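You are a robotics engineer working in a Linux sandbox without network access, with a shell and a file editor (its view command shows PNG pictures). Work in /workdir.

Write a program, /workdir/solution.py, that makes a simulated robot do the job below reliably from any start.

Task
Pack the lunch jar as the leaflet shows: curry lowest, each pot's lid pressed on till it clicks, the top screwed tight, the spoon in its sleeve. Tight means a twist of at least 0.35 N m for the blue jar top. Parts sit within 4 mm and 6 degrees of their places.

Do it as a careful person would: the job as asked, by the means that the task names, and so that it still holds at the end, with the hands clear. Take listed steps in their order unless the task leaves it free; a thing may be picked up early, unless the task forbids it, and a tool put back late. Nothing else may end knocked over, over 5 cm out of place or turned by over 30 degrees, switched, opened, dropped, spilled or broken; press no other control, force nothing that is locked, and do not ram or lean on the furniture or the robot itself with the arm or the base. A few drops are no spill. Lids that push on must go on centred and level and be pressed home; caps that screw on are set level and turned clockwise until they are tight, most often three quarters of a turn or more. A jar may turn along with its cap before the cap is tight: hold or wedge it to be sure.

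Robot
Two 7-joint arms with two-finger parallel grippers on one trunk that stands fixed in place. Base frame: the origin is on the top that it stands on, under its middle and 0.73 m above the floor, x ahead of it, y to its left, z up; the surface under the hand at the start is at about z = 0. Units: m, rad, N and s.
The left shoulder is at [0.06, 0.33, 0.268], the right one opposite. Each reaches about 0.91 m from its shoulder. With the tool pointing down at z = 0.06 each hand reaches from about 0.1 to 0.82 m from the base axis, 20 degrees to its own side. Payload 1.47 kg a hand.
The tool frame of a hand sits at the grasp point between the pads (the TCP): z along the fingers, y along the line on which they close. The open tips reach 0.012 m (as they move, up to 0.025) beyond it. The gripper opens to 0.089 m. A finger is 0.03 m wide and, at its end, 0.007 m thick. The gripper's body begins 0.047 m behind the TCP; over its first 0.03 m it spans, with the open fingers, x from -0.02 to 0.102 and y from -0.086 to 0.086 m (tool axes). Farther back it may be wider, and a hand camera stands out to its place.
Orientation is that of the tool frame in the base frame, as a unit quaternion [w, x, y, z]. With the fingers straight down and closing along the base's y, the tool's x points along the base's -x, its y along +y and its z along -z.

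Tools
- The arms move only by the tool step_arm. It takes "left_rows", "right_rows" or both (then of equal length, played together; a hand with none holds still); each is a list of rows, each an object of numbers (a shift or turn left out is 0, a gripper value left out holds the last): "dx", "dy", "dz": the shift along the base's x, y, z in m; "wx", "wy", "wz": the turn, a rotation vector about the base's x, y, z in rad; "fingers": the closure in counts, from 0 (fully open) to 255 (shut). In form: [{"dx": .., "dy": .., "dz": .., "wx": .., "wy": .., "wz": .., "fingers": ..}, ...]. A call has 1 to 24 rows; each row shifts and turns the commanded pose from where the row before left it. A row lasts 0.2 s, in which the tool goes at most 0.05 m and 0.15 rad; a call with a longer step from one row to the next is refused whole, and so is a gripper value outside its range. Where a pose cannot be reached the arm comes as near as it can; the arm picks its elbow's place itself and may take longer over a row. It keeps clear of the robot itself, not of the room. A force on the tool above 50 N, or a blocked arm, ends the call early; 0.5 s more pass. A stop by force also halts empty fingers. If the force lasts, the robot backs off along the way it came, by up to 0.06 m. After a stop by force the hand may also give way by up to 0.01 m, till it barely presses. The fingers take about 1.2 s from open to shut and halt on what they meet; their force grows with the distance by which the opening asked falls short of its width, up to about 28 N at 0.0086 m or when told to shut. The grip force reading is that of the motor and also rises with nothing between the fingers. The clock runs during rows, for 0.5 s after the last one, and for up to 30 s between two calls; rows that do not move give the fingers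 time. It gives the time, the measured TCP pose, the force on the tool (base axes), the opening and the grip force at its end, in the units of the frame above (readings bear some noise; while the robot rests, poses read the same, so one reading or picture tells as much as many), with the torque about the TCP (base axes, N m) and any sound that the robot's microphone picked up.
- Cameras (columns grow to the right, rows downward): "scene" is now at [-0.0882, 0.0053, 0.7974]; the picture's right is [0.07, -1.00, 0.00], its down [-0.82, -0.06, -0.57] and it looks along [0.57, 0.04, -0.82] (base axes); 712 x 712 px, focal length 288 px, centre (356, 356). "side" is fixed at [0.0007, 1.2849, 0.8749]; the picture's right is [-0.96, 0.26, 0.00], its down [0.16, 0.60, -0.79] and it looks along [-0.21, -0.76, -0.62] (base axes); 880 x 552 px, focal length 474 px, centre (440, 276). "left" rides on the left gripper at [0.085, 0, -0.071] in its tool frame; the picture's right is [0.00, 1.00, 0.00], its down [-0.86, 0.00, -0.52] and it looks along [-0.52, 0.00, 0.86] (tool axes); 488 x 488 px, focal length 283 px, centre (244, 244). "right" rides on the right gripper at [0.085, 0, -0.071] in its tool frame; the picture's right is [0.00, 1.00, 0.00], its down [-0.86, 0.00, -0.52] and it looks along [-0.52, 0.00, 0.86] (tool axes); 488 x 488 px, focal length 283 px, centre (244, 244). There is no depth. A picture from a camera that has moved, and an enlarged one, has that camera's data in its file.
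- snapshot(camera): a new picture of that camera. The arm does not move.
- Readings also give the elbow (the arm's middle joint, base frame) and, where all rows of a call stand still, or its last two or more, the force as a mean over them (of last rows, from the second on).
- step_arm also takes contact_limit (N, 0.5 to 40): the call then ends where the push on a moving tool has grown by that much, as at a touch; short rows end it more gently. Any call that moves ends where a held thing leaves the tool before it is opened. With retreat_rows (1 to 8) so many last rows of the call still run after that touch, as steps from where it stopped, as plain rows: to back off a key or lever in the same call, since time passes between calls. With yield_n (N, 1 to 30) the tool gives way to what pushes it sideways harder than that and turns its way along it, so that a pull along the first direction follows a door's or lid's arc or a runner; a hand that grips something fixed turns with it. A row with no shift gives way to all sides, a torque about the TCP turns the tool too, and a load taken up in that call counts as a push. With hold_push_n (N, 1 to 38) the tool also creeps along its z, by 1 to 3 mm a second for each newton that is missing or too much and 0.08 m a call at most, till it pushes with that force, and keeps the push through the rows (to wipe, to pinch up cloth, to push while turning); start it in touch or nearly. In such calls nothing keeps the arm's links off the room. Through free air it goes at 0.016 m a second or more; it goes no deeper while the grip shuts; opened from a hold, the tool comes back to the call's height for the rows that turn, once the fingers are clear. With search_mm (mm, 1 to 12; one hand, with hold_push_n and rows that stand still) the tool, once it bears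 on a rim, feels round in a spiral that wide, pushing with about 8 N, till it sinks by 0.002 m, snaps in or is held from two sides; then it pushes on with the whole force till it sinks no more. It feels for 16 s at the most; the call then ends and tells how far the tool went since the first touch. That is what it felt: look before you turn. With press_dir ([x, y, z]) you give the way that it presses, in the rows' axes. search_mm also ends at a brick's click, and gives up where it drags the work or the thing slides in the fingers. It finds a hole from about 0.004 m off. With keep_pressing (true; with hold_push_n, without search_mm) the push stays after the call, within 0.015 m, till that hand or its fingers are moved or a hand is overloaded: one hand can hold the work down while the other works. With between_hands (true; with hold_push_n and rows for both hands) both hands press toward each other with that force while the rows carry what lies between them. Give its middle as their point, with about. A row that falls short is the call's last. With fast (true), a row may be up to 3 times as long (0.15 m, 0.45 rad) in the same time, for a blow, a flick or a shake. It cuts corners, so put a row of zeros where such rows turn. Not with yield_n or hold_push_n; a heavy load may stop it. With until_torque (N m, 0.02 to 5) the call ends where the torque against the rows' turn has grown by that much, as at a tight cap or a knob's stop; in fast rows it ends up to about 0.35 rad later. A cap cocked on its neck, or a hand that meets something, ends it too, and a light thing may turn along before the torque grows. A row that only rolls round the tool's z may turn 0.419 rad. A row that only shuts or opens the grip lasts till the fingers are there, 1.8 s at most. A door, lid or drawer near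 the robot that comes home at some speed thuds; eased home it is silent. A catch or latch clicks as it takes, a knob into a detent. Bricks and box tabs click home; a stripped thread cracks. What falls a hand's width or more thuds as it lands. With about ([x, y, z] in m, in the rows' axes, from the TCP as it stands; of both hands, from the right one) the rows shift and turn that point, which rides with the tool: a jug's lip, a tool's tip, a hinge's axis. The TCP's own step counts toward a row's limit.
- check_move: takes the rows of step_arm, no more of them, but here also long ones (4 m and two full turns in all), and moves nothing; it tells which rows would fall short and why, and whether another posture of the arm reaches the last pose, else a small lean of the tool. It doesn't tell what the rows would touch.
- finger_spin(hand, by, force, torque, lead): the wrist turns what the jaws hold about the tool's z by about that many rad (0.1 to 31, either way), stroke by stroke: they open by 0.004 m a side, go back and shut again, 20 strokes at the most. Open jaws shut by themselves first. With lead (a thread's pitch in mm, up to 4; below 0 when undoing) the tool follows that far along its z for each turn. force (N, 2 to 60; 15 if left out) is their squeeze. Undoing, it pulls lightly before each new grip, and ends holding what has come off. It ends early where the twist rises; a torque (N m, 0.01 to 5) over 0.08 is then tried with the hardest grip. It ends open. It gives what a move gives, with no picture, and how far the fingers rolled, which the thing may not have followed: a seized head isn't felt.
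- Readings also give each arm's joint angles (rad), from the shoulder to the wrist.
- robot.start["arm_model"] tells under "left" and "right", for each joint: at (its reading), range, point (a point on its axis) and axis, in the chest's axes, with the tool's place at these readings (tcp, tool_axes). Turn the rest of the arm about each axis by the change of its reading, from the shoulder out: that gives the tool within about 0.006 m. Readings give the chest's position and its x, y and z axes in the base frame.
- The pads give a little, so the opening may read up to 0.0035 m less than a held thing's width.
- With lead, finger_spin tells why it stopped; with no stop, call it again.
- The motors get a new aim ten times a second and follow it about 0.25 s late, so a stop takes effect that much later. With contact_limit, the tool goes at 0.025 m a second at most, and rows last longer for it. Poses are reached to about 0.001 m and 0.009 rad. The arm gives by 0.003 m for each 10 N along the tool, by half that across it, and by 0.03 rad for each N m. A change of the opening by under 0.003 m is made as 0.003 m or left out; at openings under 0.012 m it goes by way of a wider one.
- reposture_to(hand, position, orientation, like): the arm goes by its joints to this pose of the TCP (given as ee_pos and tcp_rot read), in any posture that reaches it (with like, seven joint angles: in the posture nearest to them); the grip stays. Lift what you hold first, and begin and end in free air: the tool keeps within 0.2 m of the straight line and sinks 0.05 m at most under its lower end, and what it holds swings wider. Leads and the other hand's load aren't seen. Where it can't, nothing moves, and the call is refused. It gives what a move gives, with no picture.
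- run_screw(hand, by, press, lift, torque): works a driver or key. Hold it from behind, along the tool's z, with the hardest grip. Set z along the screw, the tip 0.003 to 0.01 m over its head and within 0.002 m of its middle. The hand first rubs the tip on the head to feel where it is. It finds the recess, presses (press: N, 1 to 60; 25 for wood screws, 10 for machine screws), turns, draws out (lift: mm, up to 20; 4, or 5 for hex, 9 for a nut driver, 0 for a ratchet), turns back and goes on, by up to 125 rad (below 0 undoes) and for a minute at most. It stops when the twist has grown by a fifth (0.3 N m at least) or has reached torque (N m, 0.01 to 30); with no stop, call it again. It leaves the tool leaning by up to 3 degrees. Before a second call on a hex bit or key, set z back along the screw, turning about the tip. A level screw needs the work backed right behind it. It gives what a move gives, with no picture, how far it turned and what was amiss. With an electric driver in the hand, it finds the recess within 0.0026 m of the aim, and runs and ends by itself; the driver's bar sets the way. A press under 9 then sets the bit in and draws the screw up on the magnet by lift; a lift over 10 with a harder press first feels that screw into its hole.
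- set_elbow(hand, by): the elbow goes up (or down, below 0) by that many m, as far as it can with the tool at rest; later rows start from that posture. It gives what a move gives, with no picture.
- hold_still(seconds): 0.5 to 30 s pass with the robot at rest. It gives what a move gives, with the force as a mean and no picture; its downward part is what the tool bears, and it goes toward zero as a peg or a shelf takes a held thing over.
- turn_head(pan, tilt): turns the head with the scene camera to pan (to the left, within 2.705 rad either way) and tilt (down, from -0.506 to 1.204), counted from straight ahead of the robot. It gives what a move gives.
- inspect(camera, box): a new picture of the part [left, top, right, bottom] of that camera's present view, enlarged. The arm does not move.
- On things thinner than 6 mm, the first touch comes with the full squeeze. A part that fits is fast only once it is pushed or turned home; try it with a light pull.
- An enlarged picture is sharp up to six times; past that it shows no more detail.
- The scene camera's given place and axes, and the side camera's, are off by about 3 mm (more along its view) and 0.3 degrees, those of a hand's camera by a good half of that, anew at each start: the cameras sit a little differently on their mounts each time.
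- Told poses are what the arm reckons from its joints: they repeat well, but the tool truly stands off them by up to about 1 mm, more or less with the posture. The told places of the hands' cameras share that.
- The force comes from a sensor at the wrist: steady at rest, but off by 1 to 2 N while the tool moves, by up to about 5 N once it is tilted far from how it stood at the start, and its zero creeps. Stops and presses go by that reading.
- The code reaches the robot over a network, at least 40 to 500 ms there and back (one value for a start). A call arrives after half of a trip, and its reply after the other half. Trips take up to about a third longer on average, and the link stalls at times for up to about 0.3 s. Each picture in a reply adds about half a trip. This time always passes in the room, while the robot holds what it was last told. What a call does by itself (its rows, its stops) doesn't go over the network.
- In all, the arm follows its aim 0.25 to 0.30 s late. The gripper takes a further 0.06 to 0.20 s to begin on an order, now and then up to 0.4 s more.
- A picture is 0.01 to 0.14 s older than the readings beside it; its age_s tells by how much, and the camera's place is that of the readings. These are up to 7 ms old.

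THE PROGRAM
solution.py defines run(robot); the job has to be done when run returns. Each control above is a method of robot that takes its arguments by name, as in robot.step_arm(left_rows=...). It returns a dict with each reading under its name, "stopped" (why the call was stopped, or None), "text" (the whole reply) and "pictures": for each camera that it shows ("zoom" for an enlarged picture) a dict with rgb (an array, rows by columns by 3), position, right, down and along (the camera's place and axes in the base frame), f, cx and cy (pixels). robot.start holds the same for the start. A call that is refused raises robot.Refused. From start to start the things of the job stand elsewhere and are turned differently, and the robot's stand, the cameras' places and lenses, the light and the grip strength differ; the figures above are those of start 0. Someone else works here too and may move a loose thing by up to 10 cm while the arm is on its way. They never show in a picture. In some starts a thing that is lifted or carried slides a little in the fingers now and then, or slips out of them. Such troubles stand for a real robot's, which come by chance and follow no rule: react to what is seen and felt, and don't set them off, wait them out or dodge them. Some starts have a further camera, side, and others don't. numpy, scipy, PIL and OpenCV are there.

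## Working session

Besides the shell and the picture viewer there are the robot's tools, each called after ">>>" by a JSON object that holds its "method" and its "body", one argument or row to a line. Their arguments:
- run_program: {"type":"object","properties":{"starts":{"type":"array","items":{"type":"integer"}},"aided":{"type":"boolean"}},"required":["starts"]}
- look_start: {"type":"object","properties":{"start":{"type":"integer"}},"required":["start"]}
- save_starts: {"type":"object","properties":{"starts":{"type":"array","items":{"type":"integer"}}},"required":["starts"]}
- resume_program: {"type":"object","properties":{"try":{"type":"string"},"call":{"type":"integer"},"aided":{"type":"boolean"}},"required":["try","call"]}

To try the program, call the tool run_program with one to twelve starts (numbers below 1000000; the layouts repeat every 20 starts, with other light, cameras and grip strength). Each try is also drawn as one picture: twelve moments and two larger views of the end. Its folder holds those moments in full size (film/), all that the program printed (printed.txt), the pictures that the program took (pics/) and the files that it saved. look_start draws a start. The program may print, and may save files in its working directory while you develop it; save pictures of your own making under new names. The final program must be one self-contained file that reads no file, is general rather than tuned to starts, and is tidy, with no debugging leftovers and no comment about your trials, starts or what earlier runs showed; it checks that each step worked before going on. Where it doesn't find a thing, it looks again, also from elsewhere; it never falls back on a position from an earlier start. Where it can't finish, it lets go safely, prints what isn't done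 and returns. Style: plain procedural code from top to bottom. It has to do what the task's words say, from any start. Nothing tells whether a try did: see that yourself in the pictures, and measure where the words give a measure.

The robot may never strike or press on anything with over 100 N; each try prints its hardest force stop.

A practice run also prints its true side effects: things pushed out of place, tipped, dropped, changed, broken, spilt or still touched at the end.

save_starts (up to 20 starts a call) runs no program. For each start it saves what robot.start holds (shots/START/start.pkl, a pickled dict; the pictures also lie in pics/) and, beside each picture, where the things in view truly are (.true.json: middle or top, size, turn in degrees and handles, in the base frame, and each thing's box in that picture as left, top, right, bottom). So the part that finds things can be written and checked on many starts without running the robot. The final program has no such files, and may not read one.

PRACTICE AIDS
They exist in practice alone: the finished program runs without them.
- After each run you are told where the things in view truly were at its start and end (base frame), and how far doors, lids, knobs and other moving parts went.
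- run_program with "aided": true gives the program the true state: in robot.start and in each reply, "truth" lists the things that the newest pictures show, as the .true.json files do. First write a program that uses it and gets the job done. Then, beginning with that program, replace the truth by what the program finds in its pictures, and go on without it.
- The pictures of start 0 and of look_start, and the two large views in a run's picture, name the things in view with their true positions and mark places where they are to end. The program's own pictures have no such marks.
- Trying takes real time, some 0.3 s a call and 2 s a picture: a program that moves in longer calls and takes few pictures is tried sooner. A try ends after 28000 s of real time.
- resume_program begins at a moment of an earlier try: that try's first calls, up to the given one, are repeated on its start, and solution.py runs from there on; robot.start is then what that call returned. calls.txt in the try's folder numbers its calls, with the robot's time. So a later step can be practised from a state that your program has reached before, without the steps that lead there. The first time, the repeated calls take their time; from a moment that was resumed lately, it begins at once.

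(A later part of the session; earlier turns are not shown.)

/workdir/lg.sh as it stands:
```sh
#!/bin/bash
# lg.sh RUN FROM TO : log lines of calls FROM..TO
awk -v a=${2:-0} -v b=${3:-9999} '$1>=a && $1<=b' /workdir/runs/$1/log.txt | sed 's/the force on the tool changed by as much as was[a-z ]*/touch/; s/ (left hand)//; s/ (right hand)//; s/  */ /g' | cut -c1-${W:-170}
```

>>> {"method": "run_program", "body": {
  "starts": [168,169,170,171,172,173,174,175,176,177],
  "aided": true
}}

```text
start 168: the program ran to its end; ended at 608 s after 321 calls; force stops 0; side effects: none; picture: runs/045_start168/film.png
truly, at the start (base frame, m): lunch jar middle [0.315, -0.007, 0.064], turned -90.0 degrees; yellow curry pot middle [0.285, 0.125, 0.032], turned -90.0 degrees; green rice pot middle [0.451, 0.082, 0.03], turned -156.0 degrees; red relish pot middle [0.289, -0.168, 0.025], turned 164.0 degrees; lunch spoon middle [0.415, -0.264, 0.076], turned -90.0 degrees; yellow pot lid middle [0.278, 0.265, 0.019], turned -100.0 degrees; green pot lid middle [0.457, 0.286, 0.019], turned 162.0 degrees; red pot lid middle [0.26, -0.293, 0.019], turned -81.0 degrees; blue jar top middle [0.45, -0.064, 0.039], turned 93.0 degrees; beech board middle [0.35, 0.0, 0.021], turned -90.0 degrees; hand mill leaflet middle [0.627, -0.22, 0.133], turned -90.0 degrees; lunch jar leaflet middle [0.627, 0.22, 0.133], turned -90.0 degrees
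truly, at the end (base frame, m): lunch jar middle [0.315, -0.005, 0.064], turned -92.0 degrees; yellow curry pot middle [0.316, 0.004, 0.04], turned -92.0 degrees; green rice pot middle [0.315, 0.002, 0.082], turned 173.0 degrees; red relish pot middle [0.315, 0.002, 0.117], turned 132.0 degrees; lunch spoon middle [0.313, -0.056, 0.088], turned -92.0 degrees; yellow pot lid middle [0.316, 0.004, 0.057], turned -92.0 degrees; green pot lid middle [0.315, 0.002, 0.097], turned 88.0 degrees; red pot lid middle [0.315, 0.002, 0.127], turned -92.0 degrees; blue jar top middle [0.316, 0.002, 0.131], turned 126.0 degrees
Trouble: the yellow lid slipped from the fingers
Trouble: the spoon slipped from the fingers

start 169: the program ran to its end; ended at 818 s after 444 calls; force stops 0; side effects: none; picture: runs/045_start169/film.png
truly, at the start (base frame, m): lunch jar middle [0.265, 0.093, 0.064], turned -90.0 degrees; yellow curry pot middle [0.235, 0.225, 0.032], turned -90.0 degrees; green rice pot middle [0.4, 0.202, 0.03], turned -145.0 degrees; red relish pot middle [0.235, -0.045, 0.025], turned -90.0 degrees; lunch spoon middle [0.365, -0.164, 0.076], turned -90.0 degrees; yellow pot lid middle [0.201, 0.408, 0.019], turned -54.0 degrees; green pot lid middle [0.341, 0.417, 0.019], turned -61.0 degrees; red pot lid middle [0.272, -0.182, 0.019], turned -69.0 degrees; blue jar top middle [0.365, -0.045, 0.039], turned -90.0 degrees; lunch jar leaflet middle [0.577, 0.32, 0.133], turned -90.0 degrees; hand mill leaflet middle [0.577, -0.12, 0.133], turned -90.0 degrees; beech board middle [0.3, 0.1, 0.021], turned -90.0 degrees
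truly, at the end (base frame, m): lunch jar middle [0.268, 0.093, 0.064], turned -93.0 degrees; yellow curry pot middle [0.268, 0.099, 0.04], turned -153.0 degrees; green rice pot middle [0.268, 0.1, 0.082], turned -148.0 degrees; lunch spoon middle [0.265, 0.039, 0.088], turned -92.0 degrees; yellow pot lid middle [0.268, 0.099, 0.057], turned -93.0 degrees; green pot lid middle [0.268, 0.1, 0.097], turned -93.0 degrees; red pot lid middle [0.268, 0.1, 0.127], turned -93.0 degrees; blue jar top middle [0.268, 0.1, 0.131], turned -58.0 degrees
Trouble: the yellow lid slipped from the fingers
Trouble: the right hand cannot rise: right hand out of reach, approached as far as the arm can
Trouble: the right hand cannot rise: right hand out of reach, approached as far as the arm can
Trouble: the right hand cannot rise: right hand out of reach, approached as far as the arm can
Trouble: the right hand cannot rise: right hand out of reach, approached as far as the arm can
Trouble: the right hand cannot rise: right hand out of reach, approached as far as the arm can
Trouble: the green lid slipped from the fingers
Trouble: the spoon slipped from the fingers
Trouble: the jar's sleeve is not to be seen
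Trouble: the jar's sleeve is not to be seen
Not done: put the spoon in its sleeve

start 170: the program ran to its end; ended at 613 s after 172 calls; force stops 0; side effects: none; picture: runs/045_start170/film.png
truly, at the start (base frame, m): lunch jar middle [0.343, -0.048, 0.064], turned -87.0 degrees; yellow curry pot middle [0.283, 0.092, 0.032], turned -89.0 degrees; green rice pot middle [0.413, 0.094, 0.03], turned -89.0 degrees; red relish pot middle [0.287, -0.178, 0.025], turned -89.0 degrees; lunch spoon middle [0.419, -0.296, 0.076], turned -89.0 degrees; yellow pot lid middle [0.282, 0.217, 0.019], turned -89.0 degrees; green pot lid middle [0.432, 0.249, 0.019], turned 108.0 degrees; red pot lid middle [0.216, -0.301, 0.017], turned -121.0 degrees; blue jar top middle [0.417, -0.176, 0.039], turned -89.0 degrees; hand mill leaflet middle [0.627, -0.27, 0.133], turned -90.0 degrees; lunch jar leaflet middle [0.611, 0.186, 0.133], turned -92.0 degrees; beech board middle [0.35, -0.032, 0.021], turned -89.0 degrees
truly, at the end (base frame, m): lunch jar middle [0.343, -0.048, 0.064], turned -87.0 degrees; yellow curry pot middle [0.16, 0.034, 0.045], turned 10.0 degrees; green rice pot middle [0.415, 0.095, 0.03], turned -90.0 degrees; red relish pot middle [0.287, -0.178, 0.025], turned -89.0 degrees; lunch spoon middle [0.419, -0.296, 0.076], turned -89.0 degrees; yellow pot lid middle [0.156, 0.052, 0.045], turned -170.0 degrees; green pot lid middle [0.432, 0.249, 0.019], turned 108.0 degrees; red pot lid middle [0.216, -0.301, 0.017], turned -121.0 degrees; blue jar top middle [0.417, -0.176, 0.039], turned -89.0 degrees
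Trouble: the yellow lid slipped from the fingers
Trouble: the yellow lid is not where it was
Trouble: no hand has room to lift the yellow pot
Trouble: no hand has room to lift the yellow pot
Trouble: no hand has room to lift the yellow pot
Trouble: no hand has room to lift the yellow pot
Trouble: no hand has room to lift the yellow pot
Trouble: no hand has room to lift the yellow pot
Trouble: no hand has room to lift the yellow pot
Trouble: no hand has room to lift the yellow pot
Not done: stand the yellow pot in the jar
Not done: set the green lid on its pot
Not done: press the green lid home
Not done: stand the green pot in the jar
Not done: set the red lid on its pot
Not done: press the red lid home
Not done: stand the red pot in the jar
Not done: set the top on the jar
Not done: screw the top tight
Not done: put the spoon in its sleeve

start 171: the program ran to its end; ended at 857 s after 457 calls; force stops 0; side effects: none; picture: runs/045_start171/film.png
truly, at the start (base frame, m): lunch jar middle [0.338, 0.064, 0.064], turned 8.0 degrees; yellow curry pot middle [0.289, 0.185, 0.032], turned -90.0 degrees; green rice pot middle [0.419, 0.184, 0.03], turned -90.0 degrees; red relish pot middle [0.287, -0.085, 0.025], turned -90.0 degrees; lunch spoon middle [0.416, -0.206, 0.076], turned -90.0 degrees; yellow pot lid middle [0.266, 0.341, 0.019], turned 140.0 degrees; green pot lid middle [0.404, 0.305, 0.019], turned 166.0 degrees; red pot lid middle [0.212, -0.213, 0.017], turned 23.0 degrees; blue jar top middle [0.417, -0.086, 0.039], turned -90.0 degrees; lunch jar leaflet middle [0.625, 0.3, 0.133], turned -88.0 degrees; beech board middle [0.353, 0.059, 0.021], turned -90.0 degrees; hand mill leaflet middle [0.627, -0.17, 0.133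], turned -90.0 degrees
truly, at the end (base frame, m): lunch jar middle [0.338, 0.064, 0.064], turned 7.0 degrees; yellow curry pot middle [0.332, 0.063, 0.04], turned -113.0 degrees; green rice pot middle [0.331, 0.062, 0.082], turned -53.0 degrees; red relish pot middle [0.331, 0.062, 0.117], turned -83.0 degrees; lunch spoon middle [0.514, 0.139, 0.003], turned -83.0 degrees; yellow pot lid middle [0.332, 0.063, 0.057], turned -173.0 degrees; green pot lid middle [0.331, 0.062, 0.097], turned -173.0 degrees; red pot lid middle [0.331, 0.062, 0.127], turned 7.0 degrees; blue jar top middle [0.331, 0.063, 0.131], turned -36.0 degrees
Trouble: the yellow lid slipped from the fingers
Trouble: the yellow lid slipped from the fingers
Trouble: the green lid is not where it was
Trouble: the red lid slipped from the fingers
Trouble: the top caught on the jar's rim
Trouble: the spoon slipped from the fingers
Trouble: no hand has room to pick up the spoon
Trouble: no hand has room to pick up the spoon
Trouble: no hand has room to pick up the spoon
Trouble: no hand has room to pick up the spoon
Not done: put the spoon in its sleeve

start 172: the program ran to its end; ended at 698 s after 426 calls; force stops 0; side effects: none; picture: runs/045_start172/film.png
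truly, at the start (base frame, m): lunch jar middle [0.364, -0.011, 0.064], turned 179.0 degrees; yellow curry pot middle [0.235, 0.125, 0.032], turned -90.0 degrees; green rice pot middle [0.362, 0.163, 0.03], turned -13.0 degrees; red relish pot middle [0.235, -0.145, 0.025], turned -90.0 degrees; lunch spoon middle [0.365, -0.264, 0.076], turned -90.0 degrees; yellow pot lid middle [0.21, 0.308, 0.019], turned 48.0 degrees; green pot lid middle [0.369, 0.292, 0.019], turned 67.0 degrees; red pot lid middle [0.255, -0.315, 0.019], turned 75.0 degrees; blue jar top middle [0.367, -0.168, 0.039], turned -90.0 degrees; hand mill leaflet middle [0.577, -0.22, 0.133], turned -90.0 degrees; beech board middle [0.3, 0.0, 0.021], turned -90.0 degrees; lunch jar leaflet middle [0.564, 0.288, 0.133], turned -88.0 degrees
truly, at the end (base frame, m): lunch jar middle [0.365, -0.01, 0.064], turned 178.0 degrees; yellow curry pot middle [0.373, -0.009, 0.04], turned -123.0 degrees; green rice pot middle [0.372, -0.01, 0.082], turned -47.0 degrees; red relish pot middle [0.373, -0.01, 0.117], turned -2.0 degrees; lunch spoon middle [0.313, -0.007, 0.088], turned 177.0 degrees; yellow pot lid middle [0.373, -0.009, 0.057], turned -2.0 degrees; green pot lid middle [0.372, -0.01, 0.097], turned -3.0 degrees; red pot lid middle [0.373, -0.01, 0.127], turned 178.0 degrees; blue jar top middle [0.372, -0.01, 0.131], turned -87.0 degrees
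Trouble: the jar is not where it was
Trouble: the jar is not where it was
Trouble: the jar is not where it was
Trouble: the jar is not where it was
Trouble: the jar is not where it was
Trouble: the spoon slipped from the fingers
Trouble: the jar's sleeve is not to be seen
Trouble: the jar's sleeve is not to be seen
Trouble: the jar's sleeve is not to be seen
Trouble: the jar's sleeve is not to be seen
Not done: put the spoon in its sleeve

start 173: the program ran to its end; ended at 940 s after 493 calls; force stops 0; side effects: none; picture: runs/045_start173/film.png
truly, at the start (base frame, m): lunch jar middle [0.265, 0.043, 0.064], turned -90.0 degrees; yellow curry pot middle [0.235, 0.175, 0.032], turned -90.0 degrees; green rice pot middle [0.381, 0.116, 0.03], turned 86.0 degrees; red relish pot middle [0.235, -0.095, 0.025], turned -90.0 degrees; lunch spoon middle [0.365, -0.214, 0.076], turned -90.0 degrees; yellow pot lid middle [0.22, 0.279, 0.019], turned 87.0 degrees; green pot lid middle [0.338, 0.297, 0.019], turned 93.0 degrees; red pot lid middle [0.223, -0.231, 0.019], turned -68.0 degrees; blue jar top middle [0.365, -0.095, 0.039], turned -90.0 degrees; lunch jar leaflet middle [0.566, 0.277, 0.133], turned -87.0 degrees; hand mill leaflet middle [0.577, -0.17, 0.133], turned -90.0 degrees; beech board middle [0.3, 0.05, 0.021], turned -90.0 degrees
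truly, at the end (base frame, m): lunch jar middle [0.264, 0.045, 0.064], turned -91.0 degrees; yellow curry pot middle [0.264, 0.052, 0.04], turned -123.0 degrees; green rice pot middle [0.265, 0.051, 0.082], turned -35.0 degrees; red relish pot middle [0.265, 0.051, 0.118], turned -128.0 degrees; lunch spoon middle [0.264, -0.007, 0.088], turned -91.0 degrees; yellow pot lid middle [0.264, 0.052, 0.057], turned 89.0 degrees; green pot lid middle [0.265, 0.051, 0.098], turned -91.0 degrees; red pot lid middle [0.265, 0.051, 0.128], turned -91.0 degrees; blue jar top middle [0.265, 0.052, 0.131], turned -60.0 degrees
Trouble: the yellow lid slipped from the fingers
Trouble: the yellow lid slipped from the fingers
Trouble: the yellow lid is not where it was
Trouble: the yellow lid is not where it was
Trouble: the spoon slipped from the fingers
Trouble: the jar's sleeve is not to be seen
Trouble: the jar's sleeve is not to be seen
Trouble: the jar's sleeve is not to be seen
Trouble: the jar's sleeve is not to be seen
Trouble: the jar's sleeve is not to be seen
Not done: put the spoon in its sleeve

start 174: the program ran to its end; ended at 773 s after 478 calls; force stops 0; side effects: none; picture: runs/045_start174/film.png
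truly, at the start (base frame, m): lunch jar middle [0.265, -0.007, 0.064], turned -90.0 degrees; yellow curry pot middle [0.235, 0.125, 0.032], turned -90.0 degrees; green rice pot middle [0.416, 0.123, 0.03], turned -5.0 degrees; red relish pot middle [0.235, -0.145, 0.025], turned -90.0 degrees; lunch spoon middle [0.365, -0.264, 0.076], turned -90.0 degrees; yellow pot lid middle [0.221, 0.307, 0.019], turned 115.0 degrees; green pot lid middle [0.365, 0.25, 0.019], turned -90.0 degrees; red pot lid middle [0.195, -0.276, 0.019], turned -146.0 degrees; blue jar top middle [0.395, -0.178, 0.039], turned 115.0 degrees; hand mill leaflet middle [0.577, -0.22, 0.133], turned -90.0 degrees; lunch jar leaflet middle [0.577, 0.22, 0.133], turned -90.0 degrees; beech board middle [0.3, 0.0, 0.021], turned -90.0 degrees
truly, at the end (base frame, m): lunch jar middle [0.265, -0.005, 0.064], turned -90.0 degrees; yellow curry pot middle [0.265, 0.002, 0.04], turned -91.0 degrees; green rice pot middle [0.264, 0.003, 0.082], turned -156.0 degrees; red relish pot middle [0.265, 0.002, 0.117], turned -151.0 degrees; lunch spoon middle [0.264, -0.056, 0.088], turned -90.0 degrees; yellow pot lid middle [0.265, 0.002, 0.057], turned -91.0 degrees; green pot lid middle [0.264, 0.003, 0.097], turned 89.0 degrees; red pot lid middle [0.265, 0.002, 0.127], turned 89.0 degrees; blue jar top middle [0.265, 0.002, 0.131], turned 150.0 degrees
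Trouble: the red lid slipped from the fingers
Trouble: the top is not where it was
Trouble: the spoon slipped from the fingers
Trouble: the jar's sleeve is not to be seen
Trouble: the jar's sleeve is not to be seen
Trouble: the jar's sleeve is not to be seen
Trouble: the jar's sleeve is not to be seen
Trouble: the jar's sleeve is not to be seen
Trouble: the jar's sleeve is not to be seen
Trouble: the jar's sleeve is not to be seen
Not done: put the spoon in its sleeve

start 175: the program ran to its end; ended at 723 s after 427 calls; force stops 0; side effects: none; picture: runs/045_start175/film.png
truly, at the start (base frame, m): lunch jar middle [0.314, -0.05, 0.064], turned -88.0 degrees; yellow curry pot middle [0.281, 0.081, 0.032], turned -88.0 degrees; green rice pot middle [0.446, 0.035, 0.03], turned 13.0 degrees; red relish pot middle [0.288, -0.189, 0.025], turned -88.0 degrees; lunch spoon middle [0.421, -0.305, 0.076], turned -88.0 degrees; yellow pot lid middle [0.205, 0.191, 0.017], turned 81.0 degrees; green pot lid middle [0.349, 0.255, 0.019], turned -174.0 degrees; red pot lid middle [0.253, -0.362, 0.019], turned -106.0 degrees; blue jar top middle [0.452, -0.124, 0.039], turned -168.0 degrees; beech board middle [0.349, -0.043, 0.021], turned -88.0 degrees; lunch jar leaflet middle [0.63, 0.182, 0.133], turned -89.0 degrees; hand mill leaflet middle [0.627, -0.27, 0.133], turned -90.0 degrees
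truly, at the end (base frame, m): lunch jar middle [0.315, -0.049, 0.064], turned -84.0 degrees; yellow curry pot middle [0.315, -0.043, 0.04], turned -52.0 degrees; green rice pot middle [0.314, -0.042, 0.082], turned -11.0 degrees; red relish pot middle [0.314, -0.043, 0.117], turned -85.0 degrees; lunch spoon middle [0.32, -0.1, 0.088], turned -84.0 degrees; yellow pot lid middle [0.315, -0.043, 0.057], turned -84.0 degrees; green pot lid middle [0.314, -0.042, 0.097], turned 96.0 degrees; red pot lid middle [0.314, -0.043, 0.127], turned -84.0 degrees; blue jar top middle [0.314, -0.042, 0.131], turned -129.0 degrees
Trouble: the yellow lid is not where it was
Trouble: reposture_to was refused: it found no way there; nothing moved
Trouble: the fingers met something at the red lid
Trouble: reposture_to was refused: it found no way there; nothing moved
Trouble: the red lid slipped from the fingers
Trouble: the spoon slipped from the fingers
Trouble: the jar's sleeve is not to be seen
Trouble: the jar's sleeve is not to be seen
Trouble: the jar's sleeve is not to be seen
Trouble: the jar's sleeve is not to be seen
Not done: put the spoon in its sleeve

start 176: the program ran to its end; ended at 773 s after 374 calls; force stops 0; side effects: none; picture: runs/045_start176/film.png
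truly, at the start (base frame, m): lunch jar middle [0.315, 0.043, 0.064], turned -90.0 degrees; yellow curry pot middle [0.285, 0.175, 0.032], turned -90.0 degrees; green rice pot middle [0.457, 0.092, 0.03], turned 160.0 degrees; red relish pot middle [0.285, -0.095, 0.025], turned -90.0 degrees; lunch spoon middle [0.415, -0.214, 0.076], turned -90.0 degrees; yellow pot lid middle [0.281, 0.357, 0.019], turned -150.0 degrees; green pot lid middle [0.439, 0.292, 0.019], turned 147.0 degrees; red pot lid middle [0.236, -0.24, 0.019], turned -91.0 degrees; blue jar top middle [0.428, -0.097, 0.039], turned 4.0 degrees; beech board middle [0.35, 0.05, 0.021], turned -90.0 degrees; hand mill leaflet middle [0.627, -0.17, 0.133], turned -90.0 degrees; lunch jar leaflet middle [0.627, 0.27, 0.133], turned -90.0 degrees
truly, at the end (base frame, m): lunch jar middle [0.314, 0.047, 0.064], turned -92.0 degrees; yellow curry pot middle [0.314, 0.055, 0.04], turned -123.0 degrees; green rice pot middle [0.315, 0.053, 0.082], turned 127.0 degrees; red relish pot middle [0.315, 0.054, 0.117], turned -95.0 degrees; lunch spoon middle [0.311, -0.005, 0.088], turned -92.0 degrees; yellow pot lid middle [0.314, 0.055, 0.057], turned -93.0 degrees; green pot lid middle [0.315, 0.053, 0.097], turned 87.0 degrees; red pot lid middle [0.315, 0.054, 0.127], turned -93.0 degrees; blue jar top middle [0.314, 0.054, 0.131], turned 31.0 degrees
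Trouble: the yellow lid slipped from the fingers
Trouble: the yellow lid slipped from the fingers
Trouble: the spoon slipped from the fingers

start 177: the program ran to its end; ended at 742 s after 239 calls; force stops 0; side effects: none; picture: runs/045_start177/film.png
truly, at the start (base frame, m): lunch jar middle [0.264, 0.035, 0.064], turned -90.0 degrees; yellow curry pot middle [0.233, 0.167, 0.032], turned -90.0 degrees; green rice pot middle [0.409, 0.135, 0.03], turned -104.0 degrees; red relish pot middle [0.234, -0.103, 0.025], turned -90.0 degrees; lunch spoon middle [0.365, -0.221, 0.076], turned -90.0 degrees; yellow pot lid middle [0.234, 0.311, 0.019], turned -93.0 degrees; green pot lid middle [0.397, 0.314, 0.019], turned 5.0 degrees; red pot lid middle [0.187, -0.245, 0.019], turned 132.0 degrees; blue jar top middle [0.364, -0.102, 0.039], turned -90.0 degrees; lunch jar leaflet middle [0.577, 0.27, 0.133], turned -90.0 degrees; hand mill leaflet middle [0.577, -0.17, 0.133], turned -90.0 degrees; beech board middle [0.298, 0.043, 0.021], turned -90.0 degrees
truly, at the end (base frame, m): lunch jar middle [0.264, 0.035, 0.064], turned -90.0 degrees; yellow curry pot middle [0.263, 0.042, 0.04], turned -90.0 degrees; green rice pot middle [0.27, 0.125, 0.057], turned 169.0 degrees; red relish pot middle [0.234, -0.103, 0.025], turned -90.0 degrees; lunch spoon middle [0.365, -0.221, 0.076], turned -90.0 degrees; yellow pot lid middle [0.263, 0.042, 0.057], turned -90.0 degrees; green pot lid middle [0.273, 0.14, 0.057], turned 169.0 degrees; red pot lid middle [0.187, -0.245, 0.019], turned 132.0 degrees; blue jar top middle [0.364, -0.102, 0.039], turned -90.0 degrees
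Trouble: the green lid slipped from the fingers
Trouble: the green lid slipped from the fingers
Trouble: not to be seen: green lid
Trouble: no hand has room to lift the green pot
Trouble: no hand has room to lift the green pot
Trouble: no hand has room to lift the green pot
Trouble: no hand has room to lift the green pot
Trouble: no hand has room to lift the green pot
Trouble: no hand has room to lift the green pot
Trouble: no hand has room to lift the green pot
Not done: stand the green pot in the jar
Not done: set the red lid on its pot
Not done: press the red lid home
Not done: stand the red pot in the jar
Not done: set the top on the jar
Not done: screw the top tight
Not done: put the spoon in its sleeve
```

```bash
cd /workdir
grep -h -E "ELBOW|UNLIKE" runs/045_*/log.txt | cut -c1-170 | head -20; echo; grep -n -m3 -B14 "cannot rise" runs/045_start169/log.txt | grep -v found | cut -c1-190 | head -40
```

```text
145 288s UNLIKE left [ 0.94 -0.03  0.04  2.1  -0.    1.07  2.56] [ 0.75 -0.03  0.23  2.11  0.    1.06  2.56]
6 16s UNLIKE right [ 1.13 -0.01  0.    1.76  0.    1.39  1.13] [ 0.96 -0.01  0.17  1.76  0.    1.39  1.13]
9 23s UNLIKE right [ 1.12  0.04  0.    2.03  0.    1.07 -2.1 ] [ 0.88  0.04  0.24  2.03 -0.01  1.08 -2.09]
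11 27s UNLIKE right [1.12 0.04 0.   2.03 0.   1.07 0.  ] [ 0.89  0.04  0.24  2.04 -0.01  1.07  0.  ]
13 30s UNLIKE right [ 1.12  0.04 -0.    2.03  0.    1.07  2.1 ] [ 0.89  0.04  0.23  2.04 -0.01  1.07  2.11]
48 131s UNLIKE right [ 1.27  1.17  0.25  0.54 -0.08  1.34  2.17] [-1.73 -1.57  0.47  0.38  2.81  1.83  2.08]
328 606s UNLIKE right [ 1.18 -0.05  0.05  2.07 -0.01  1.12  1.22] [ 0.99 -0.06  0.23  2.08  0.    1.11  1.21]
1 3s ELBOW reposture_to [0.0689, -0.4749, 0.5281] [ 1.37 -0.62 -0.8   2.16 -0.44  1.45 -2.42]
11 23s UNLIKE right [ 0.8  -0.06  0.    2.14 -0.    1.06  2.1 ] [ 0.58 -0.06  0.22  2.14  0.01  1.06  2.09]
21 44s UNLIKE right [ 0.8  -0.06 -0.    2.14 -0.    1.06 -0.  ] [ 0.61 -0.06  0.18  2.15  0.01  1.06 -0.01]
35 71s UNLIKE right [ 0.8  -0.06  0.    2.14 -0.    1.06  2.1 ] [ 0.6  -0.06  0.19  2.15  0.01  1.05  2.09]
45 91s UNLIKE right [ 0.8  -0.06 -0.    2.14 -0.    1.06 -0.  ] [ 0.63 -0.06  0.16  2.14  0.01  1.06 -0.01]
47 94s UNLIKE right [ 0.8  -0.06  0.    2.14 -0.    1.06  2.1 ] [ 0.55 -0.06  0.24  2.15  0.02  1.05  2.09]
57 114s UNLIKE right [ 0.8  -0.06 -0.    2.14 -0.    1.06 -0.  ] [ 0.57 -0.06  0.22  2.14  0.01  1.06 -0.01]
69 138s UNLIKE right [ 0.8  -0.06 -0.    2.14 -0.    1.06 -0.  ] [ 0.64 -0.06  0.15  2.14  0.01  1.06 -0.01]
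71 141s UNLIKE right [ 0.8  -0.06  0.    2.14 -0.    1.06  2.1 ] [ 0.56 -0.06  0.23  2.15  0.02  1.05  2.08]
328 570s UNLIKE left [ 0.83 -0.01 -0.    2.09 -0.    1.06 -1.31] [ 0.66 -0.01  0.17  2.09  0.    1.07 -1.31]
336 585s UNLIKE right [ 0.8  -0.06  0.    2.15 -0.    1.06  1.89] [ 0.64 -0.06  0.16  2.15  0.01  1.05  1.88]
342 592s UNLIKE right [ 0.8  -0.06 -0.    2.15 -0.    1.06  0.84] [ 0.63 -0.06  0.17  2.15  0.01  1.05  0.83]
382 644s UNLIKE left [ 0.83 -0.01 -0.    2.09 -0.    1.06 -1.31] [ 0.65 -0.01  0.18  2.09  0.    1.06 -1.31]

37-41 78s plan to look for the yellow lid left 0.4 [-0.5  -1.17  0.    2.72  0.    1.6   0.02] tilt 0
38-46 94s fallen yellow lid [0.1932 0.4031 0.0122] yaw -45.4 tilt 1.5 score 0.92 | err [ 1.1 -0.1  0.2] true yaw -46 tilt 0
39-46 94s plan to lift the yellow lid right 12.6 [ 1.14  1.29  0.6   0.66 -0.45  1.18  2.26] tilt 10
40-48 131s UNLIKE right [ 1.27  1.17  0.25  0.54 -0.08  1.34  2.17] [-1.73 -1.57  0.47  0.38  2.81  1.83  2.08]
41-50 133s measure yellow lid [0.1923 0.4027 0.012 ] yaw -46.5 tilt 0.8 score 0.49 moved [-0.9 -0.3 -0.2] | err [ 0.4 -0.3  0. ] true yaw -46 tilt 0
42-53 139s measure yellow lid [0.1927 0.4036 0.0121] yaw -44.5 tilt 0.6 score 0.65 moved [0.4 0.9 0.1] | err [0.8 0.6 0.1] true yaw -46 tilt 0
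43-57 146s weight 0.33
44-58 146s load yellow lid 0.68 [ 1.3  0.  32.7] tilt [-10.   -0.3] w 0.0139 | err [ 0.5 -0.2 -0.1] true yaw -44 tilt 0
45-58 146s plan to place the yellow lid right 3.0 [ 1.13  0.69  0.2   1.49 -0.18  1.14 -0.18] tilt 10
46:68 159s TROUBLE the right hand cannot rise: right hand out of reach, approached as far as the arm can
54-74 163s plan to place the yellow lid right 5.3 [1.25 0.68 0.   1.49 0.05 1.13 0.18] tilt 10
55:84 178s TROUBLE the right hand cannot rise: right hand out of reach, approached as far as the arm can
56:97 196s TROUBLE the right hand cannot rise: right hand out of reach, approached as far as the arm can
```

```bash
cd /workdir && W=170 ./lg.sh 045_start172 0 110 | grep -v "found [^j]" | head -50
```

```text
5 6s found jar [ 0.373 -0.0105 0.012 ] yaw 0.0 tilt 0.0 score 0.64 | err [2. 0.6 0. ] true yaw 179 tilt 0
5 6s plan None right 0.4 [ 0.8 -0.06 0. 2.14 -0. 1.06 -1.82] tilt 0
11 23s UNLIKE right [ 0.8 -0.06 0. 2.14 -0. 1.06 2.1 ] [ 0.58 -0.06 0.22 2.14 0.01 1.06 2.09]
12 23s calibrate right [368.3 -10.7 1.5 0.6 2.4] res 4.90
12 23s TROUBLE the jar is not where it was
17 28s found jar [ 0.373 -0.0105 0.012 ] yaw 0.0 tilt 0.0 score 0.64 | err [2. 0.6 0. ] true yaw 179 tilt 0
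17 28s plan None right 0.4 [ 0.8 -0.06 0. 2.14 -0. 1.06 1.84] tilt 0
21 44s UNLIKE right [ 0.8 -0.06 -0. 2.14 -0. 1.06 -0. ] [ 0.61 -0.06 0.18 2.15 0.01 1.06 -0.01]
24 47s calibrate right [368.3 -10.7 1.4 0.6 2.4] res 5.25
24 47s TROUBLE the jar is not where it was
29 52s found jar [ 0.373 -0.0105 0.012 ] yaw 0.0 tilt 0.0 score 0.64 | err [2. 0.6 0. ] true yaw 179 tilt 0
29 52s plan None right 0.4 [ 0.8 -0.06 0. 2.14 -0. 1.06 1.84] tilt 0
35 71s UNLIKE right [ 0.8 -0.06 0. 2.14 -0. 1.06 2.1 ] [ 0.6 -0.06 0.19 2.15 0.01 1.05 2.09]
36 71s calibrate right [368.2 -10.8 1.4 0.6 2.4] res 5.09
36 71s TROUBLE the jar is not where it was
41 75s found jar [ 0.373 -0.0105 0.012 ] yaw 0.0 tilt 0.0 score 0.64 | err [2. 0.6 0. ] true yaw 179 tilt 0
41 75s plan None right 0.4 [ 0.8 -0.06 0. 2.14 -0. 1.06 1.84] tilt 0
45 91s UNLIKE right [ 0.8 -0.06 -0. 2.14 -0. 1.06 -0. ] [ 0.63 -0.06 0.16 2.14 0.01 1.06 -0.01]
47 94s UNLIKE right [ 0.8 -0.06 0. 2.14 -0. 1.06 2.1 ] [ 0.55 -0.06 0.24 2.15 0.02 1.05 2.09]
48 94s calibrate right [368.3 -10.7 1.4 0.6 2.5] res 5.12
48 94s TROUBLE the jar is not where it was
53 99s found jar [ 0.373 -0.0105 0.012 ] yaw 0.0 tilt 0.0 score 0.64 | err [2. 0.6 0. ] true yaw 179 tilt 0
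53 99s plan None right 0.4 [ 0.8 -0.06 0. 2.14 -0. 1.06 1.84] tilt 0
57 114s UNLIKE right [ 0.8 -0.06 -0. 2.14 -0. 1.06 -0. ] [ 0.57 -0.06 0.22 2.14 0.01 1.06 -0.01]
60 118s calibrate right [368.4 -10.9 1.3 0.4 2.5] res 4.71
60 118s TROUBLE the jar is not where it was
65 122s found jar [ 0.373 -0.0105 0.012 ] yaw 0.0 tilt 0.0 score 0.64 | err [2. 0.6 0. ] true yaw 179 tilt 0
65 122s plan None right 0.4 [ 0.8 -0.06 0. 2.14 -0. 1.06 1.84] tilt 0
69 138s UNLIKE right [ 0.8 -0.06 -0. 2.14 -0. 1.06 -0. ] [ 0.64 -0.06 0.15 2.14 0.01 1.06 -0.01]
71 141s UNLIKE right [ 0.8 -0.06 0. 2.14 -0. 1.06 2.1 ] [ 0.56 -0.06 0.23 2.15 0.02 1.05 2.08]
72 141s calibrate right [370.7 -11.3 -0.9 0.5 5.1] res 0.17
72 141s sleeve [ 0.3707 -0.0113 0.012 ] yaw 178.8 tilt 0.0 score 0.64 | err [-0.3 -0.1 0. ] true yaw 179 tilt 0
72 141s plan None left 0.4 [ 0.83 -0.01 0. 2.09 -0. 1.06 -1.79] tilt 0
81 154s calibrate left [371.3 -11. 1.2 1.2 -0.9] res 0.35
81 154s sleeve [ 0.3713 -0.011 0.012 ] yaw 178.8 tilt 0.0 score 0.66 | err [0.3 0.1 0. ] true yaw 179 tilt 0
81 154s plan to lift the yellow lid right 10.0 [ 1.2 0.92 0.2 1.2 -0.13 1.11 0.54] tilt 5
86 164s measure yellow lid [0.2096 0.3074 0.0123] yaw 47.8 tilt 1.4 score 1.15 moved [1.7 2.9 0.3] | err [-0.2 -0.5 0.3] true yaw 48 tilt 0
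89 169s measure yellow lid [0.2095 0.3075 0.0128] yaw 47.8 tilt 0.3 score 1.05 moved [-0.1 0.1 0.6] | err [-0.4 -0.5 0.8] true yaw 48 tilt 0
93 176s weight 0.2
94 176s load yellow lid 0.87 [ 0.4 0.3 30.8] tilt [-4.8 0.5] w 0.014 | err [ 0.2 -1.1 0.8] true yaw 48 tilt 0
94 176s plan to place the yellow lid right 1.0 [1.19 0.33 0. 2.09 0.06 0.8 0.62] tilt 5
97 181s load yellow lid 0.93 [ 0.4 -0.1 31. ] tilt [-4.7 0.1] w 0.014 | err [-0.2 -0.8 0.5] true yaw 30 tilt 0
97 181s measure yellow pot [0.2349 0.1241 0.012 ] yaw 0.0 tilt 0.0 score 0.98 moved [1.7 0.6 0. ] | err [-0.1 -0.9 0. ] true yaw -90 tilt 0
100 185s load yellow lid 0.92 [ 0.6 -0.2 31. ] tilt [-4.8 0.3] w 0.014 | err [-0.3 -1. 0.4] true yaw 30 tilt 0
100 185s measure yellow pot [0.2343 0.1245 0.012 ] yaw 0.0 tilt 0.0 score 0.66 moved [-0.6 0.4 0. ] | err [-0.7 -0.5 0. ] true yaw -90 tilt 0
101 190s step_arm ['stopped in row 16: touch'] [0.2367, 0.1253, 0.0748] [0.0, 0.0, 0.8] 0.014
101 190s lid short 0.0019
104 193s plan to press the yellow lid right 0.8 [1.2 0.29 0. 2.17 0. 0.68 0.67] tilt 0
108 196s measure yellow lid [0.2348 0.1243 0.0436] yaw 30.0 tilt 1.2 score 1.16 moved [ 0.4 -0.2 1.6] | err [-0.1 -0.7 0.6] true yaw 30 tilt 0
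110 200s measure yellow lid [0.2347 0.1241 0.0436] yaw 29.9 tilt 0.9 score 1.13 moved [-0.1 -0.3 0. ] | err [-0.2 -1. 0.6] true yaw 30 tilt 0
```

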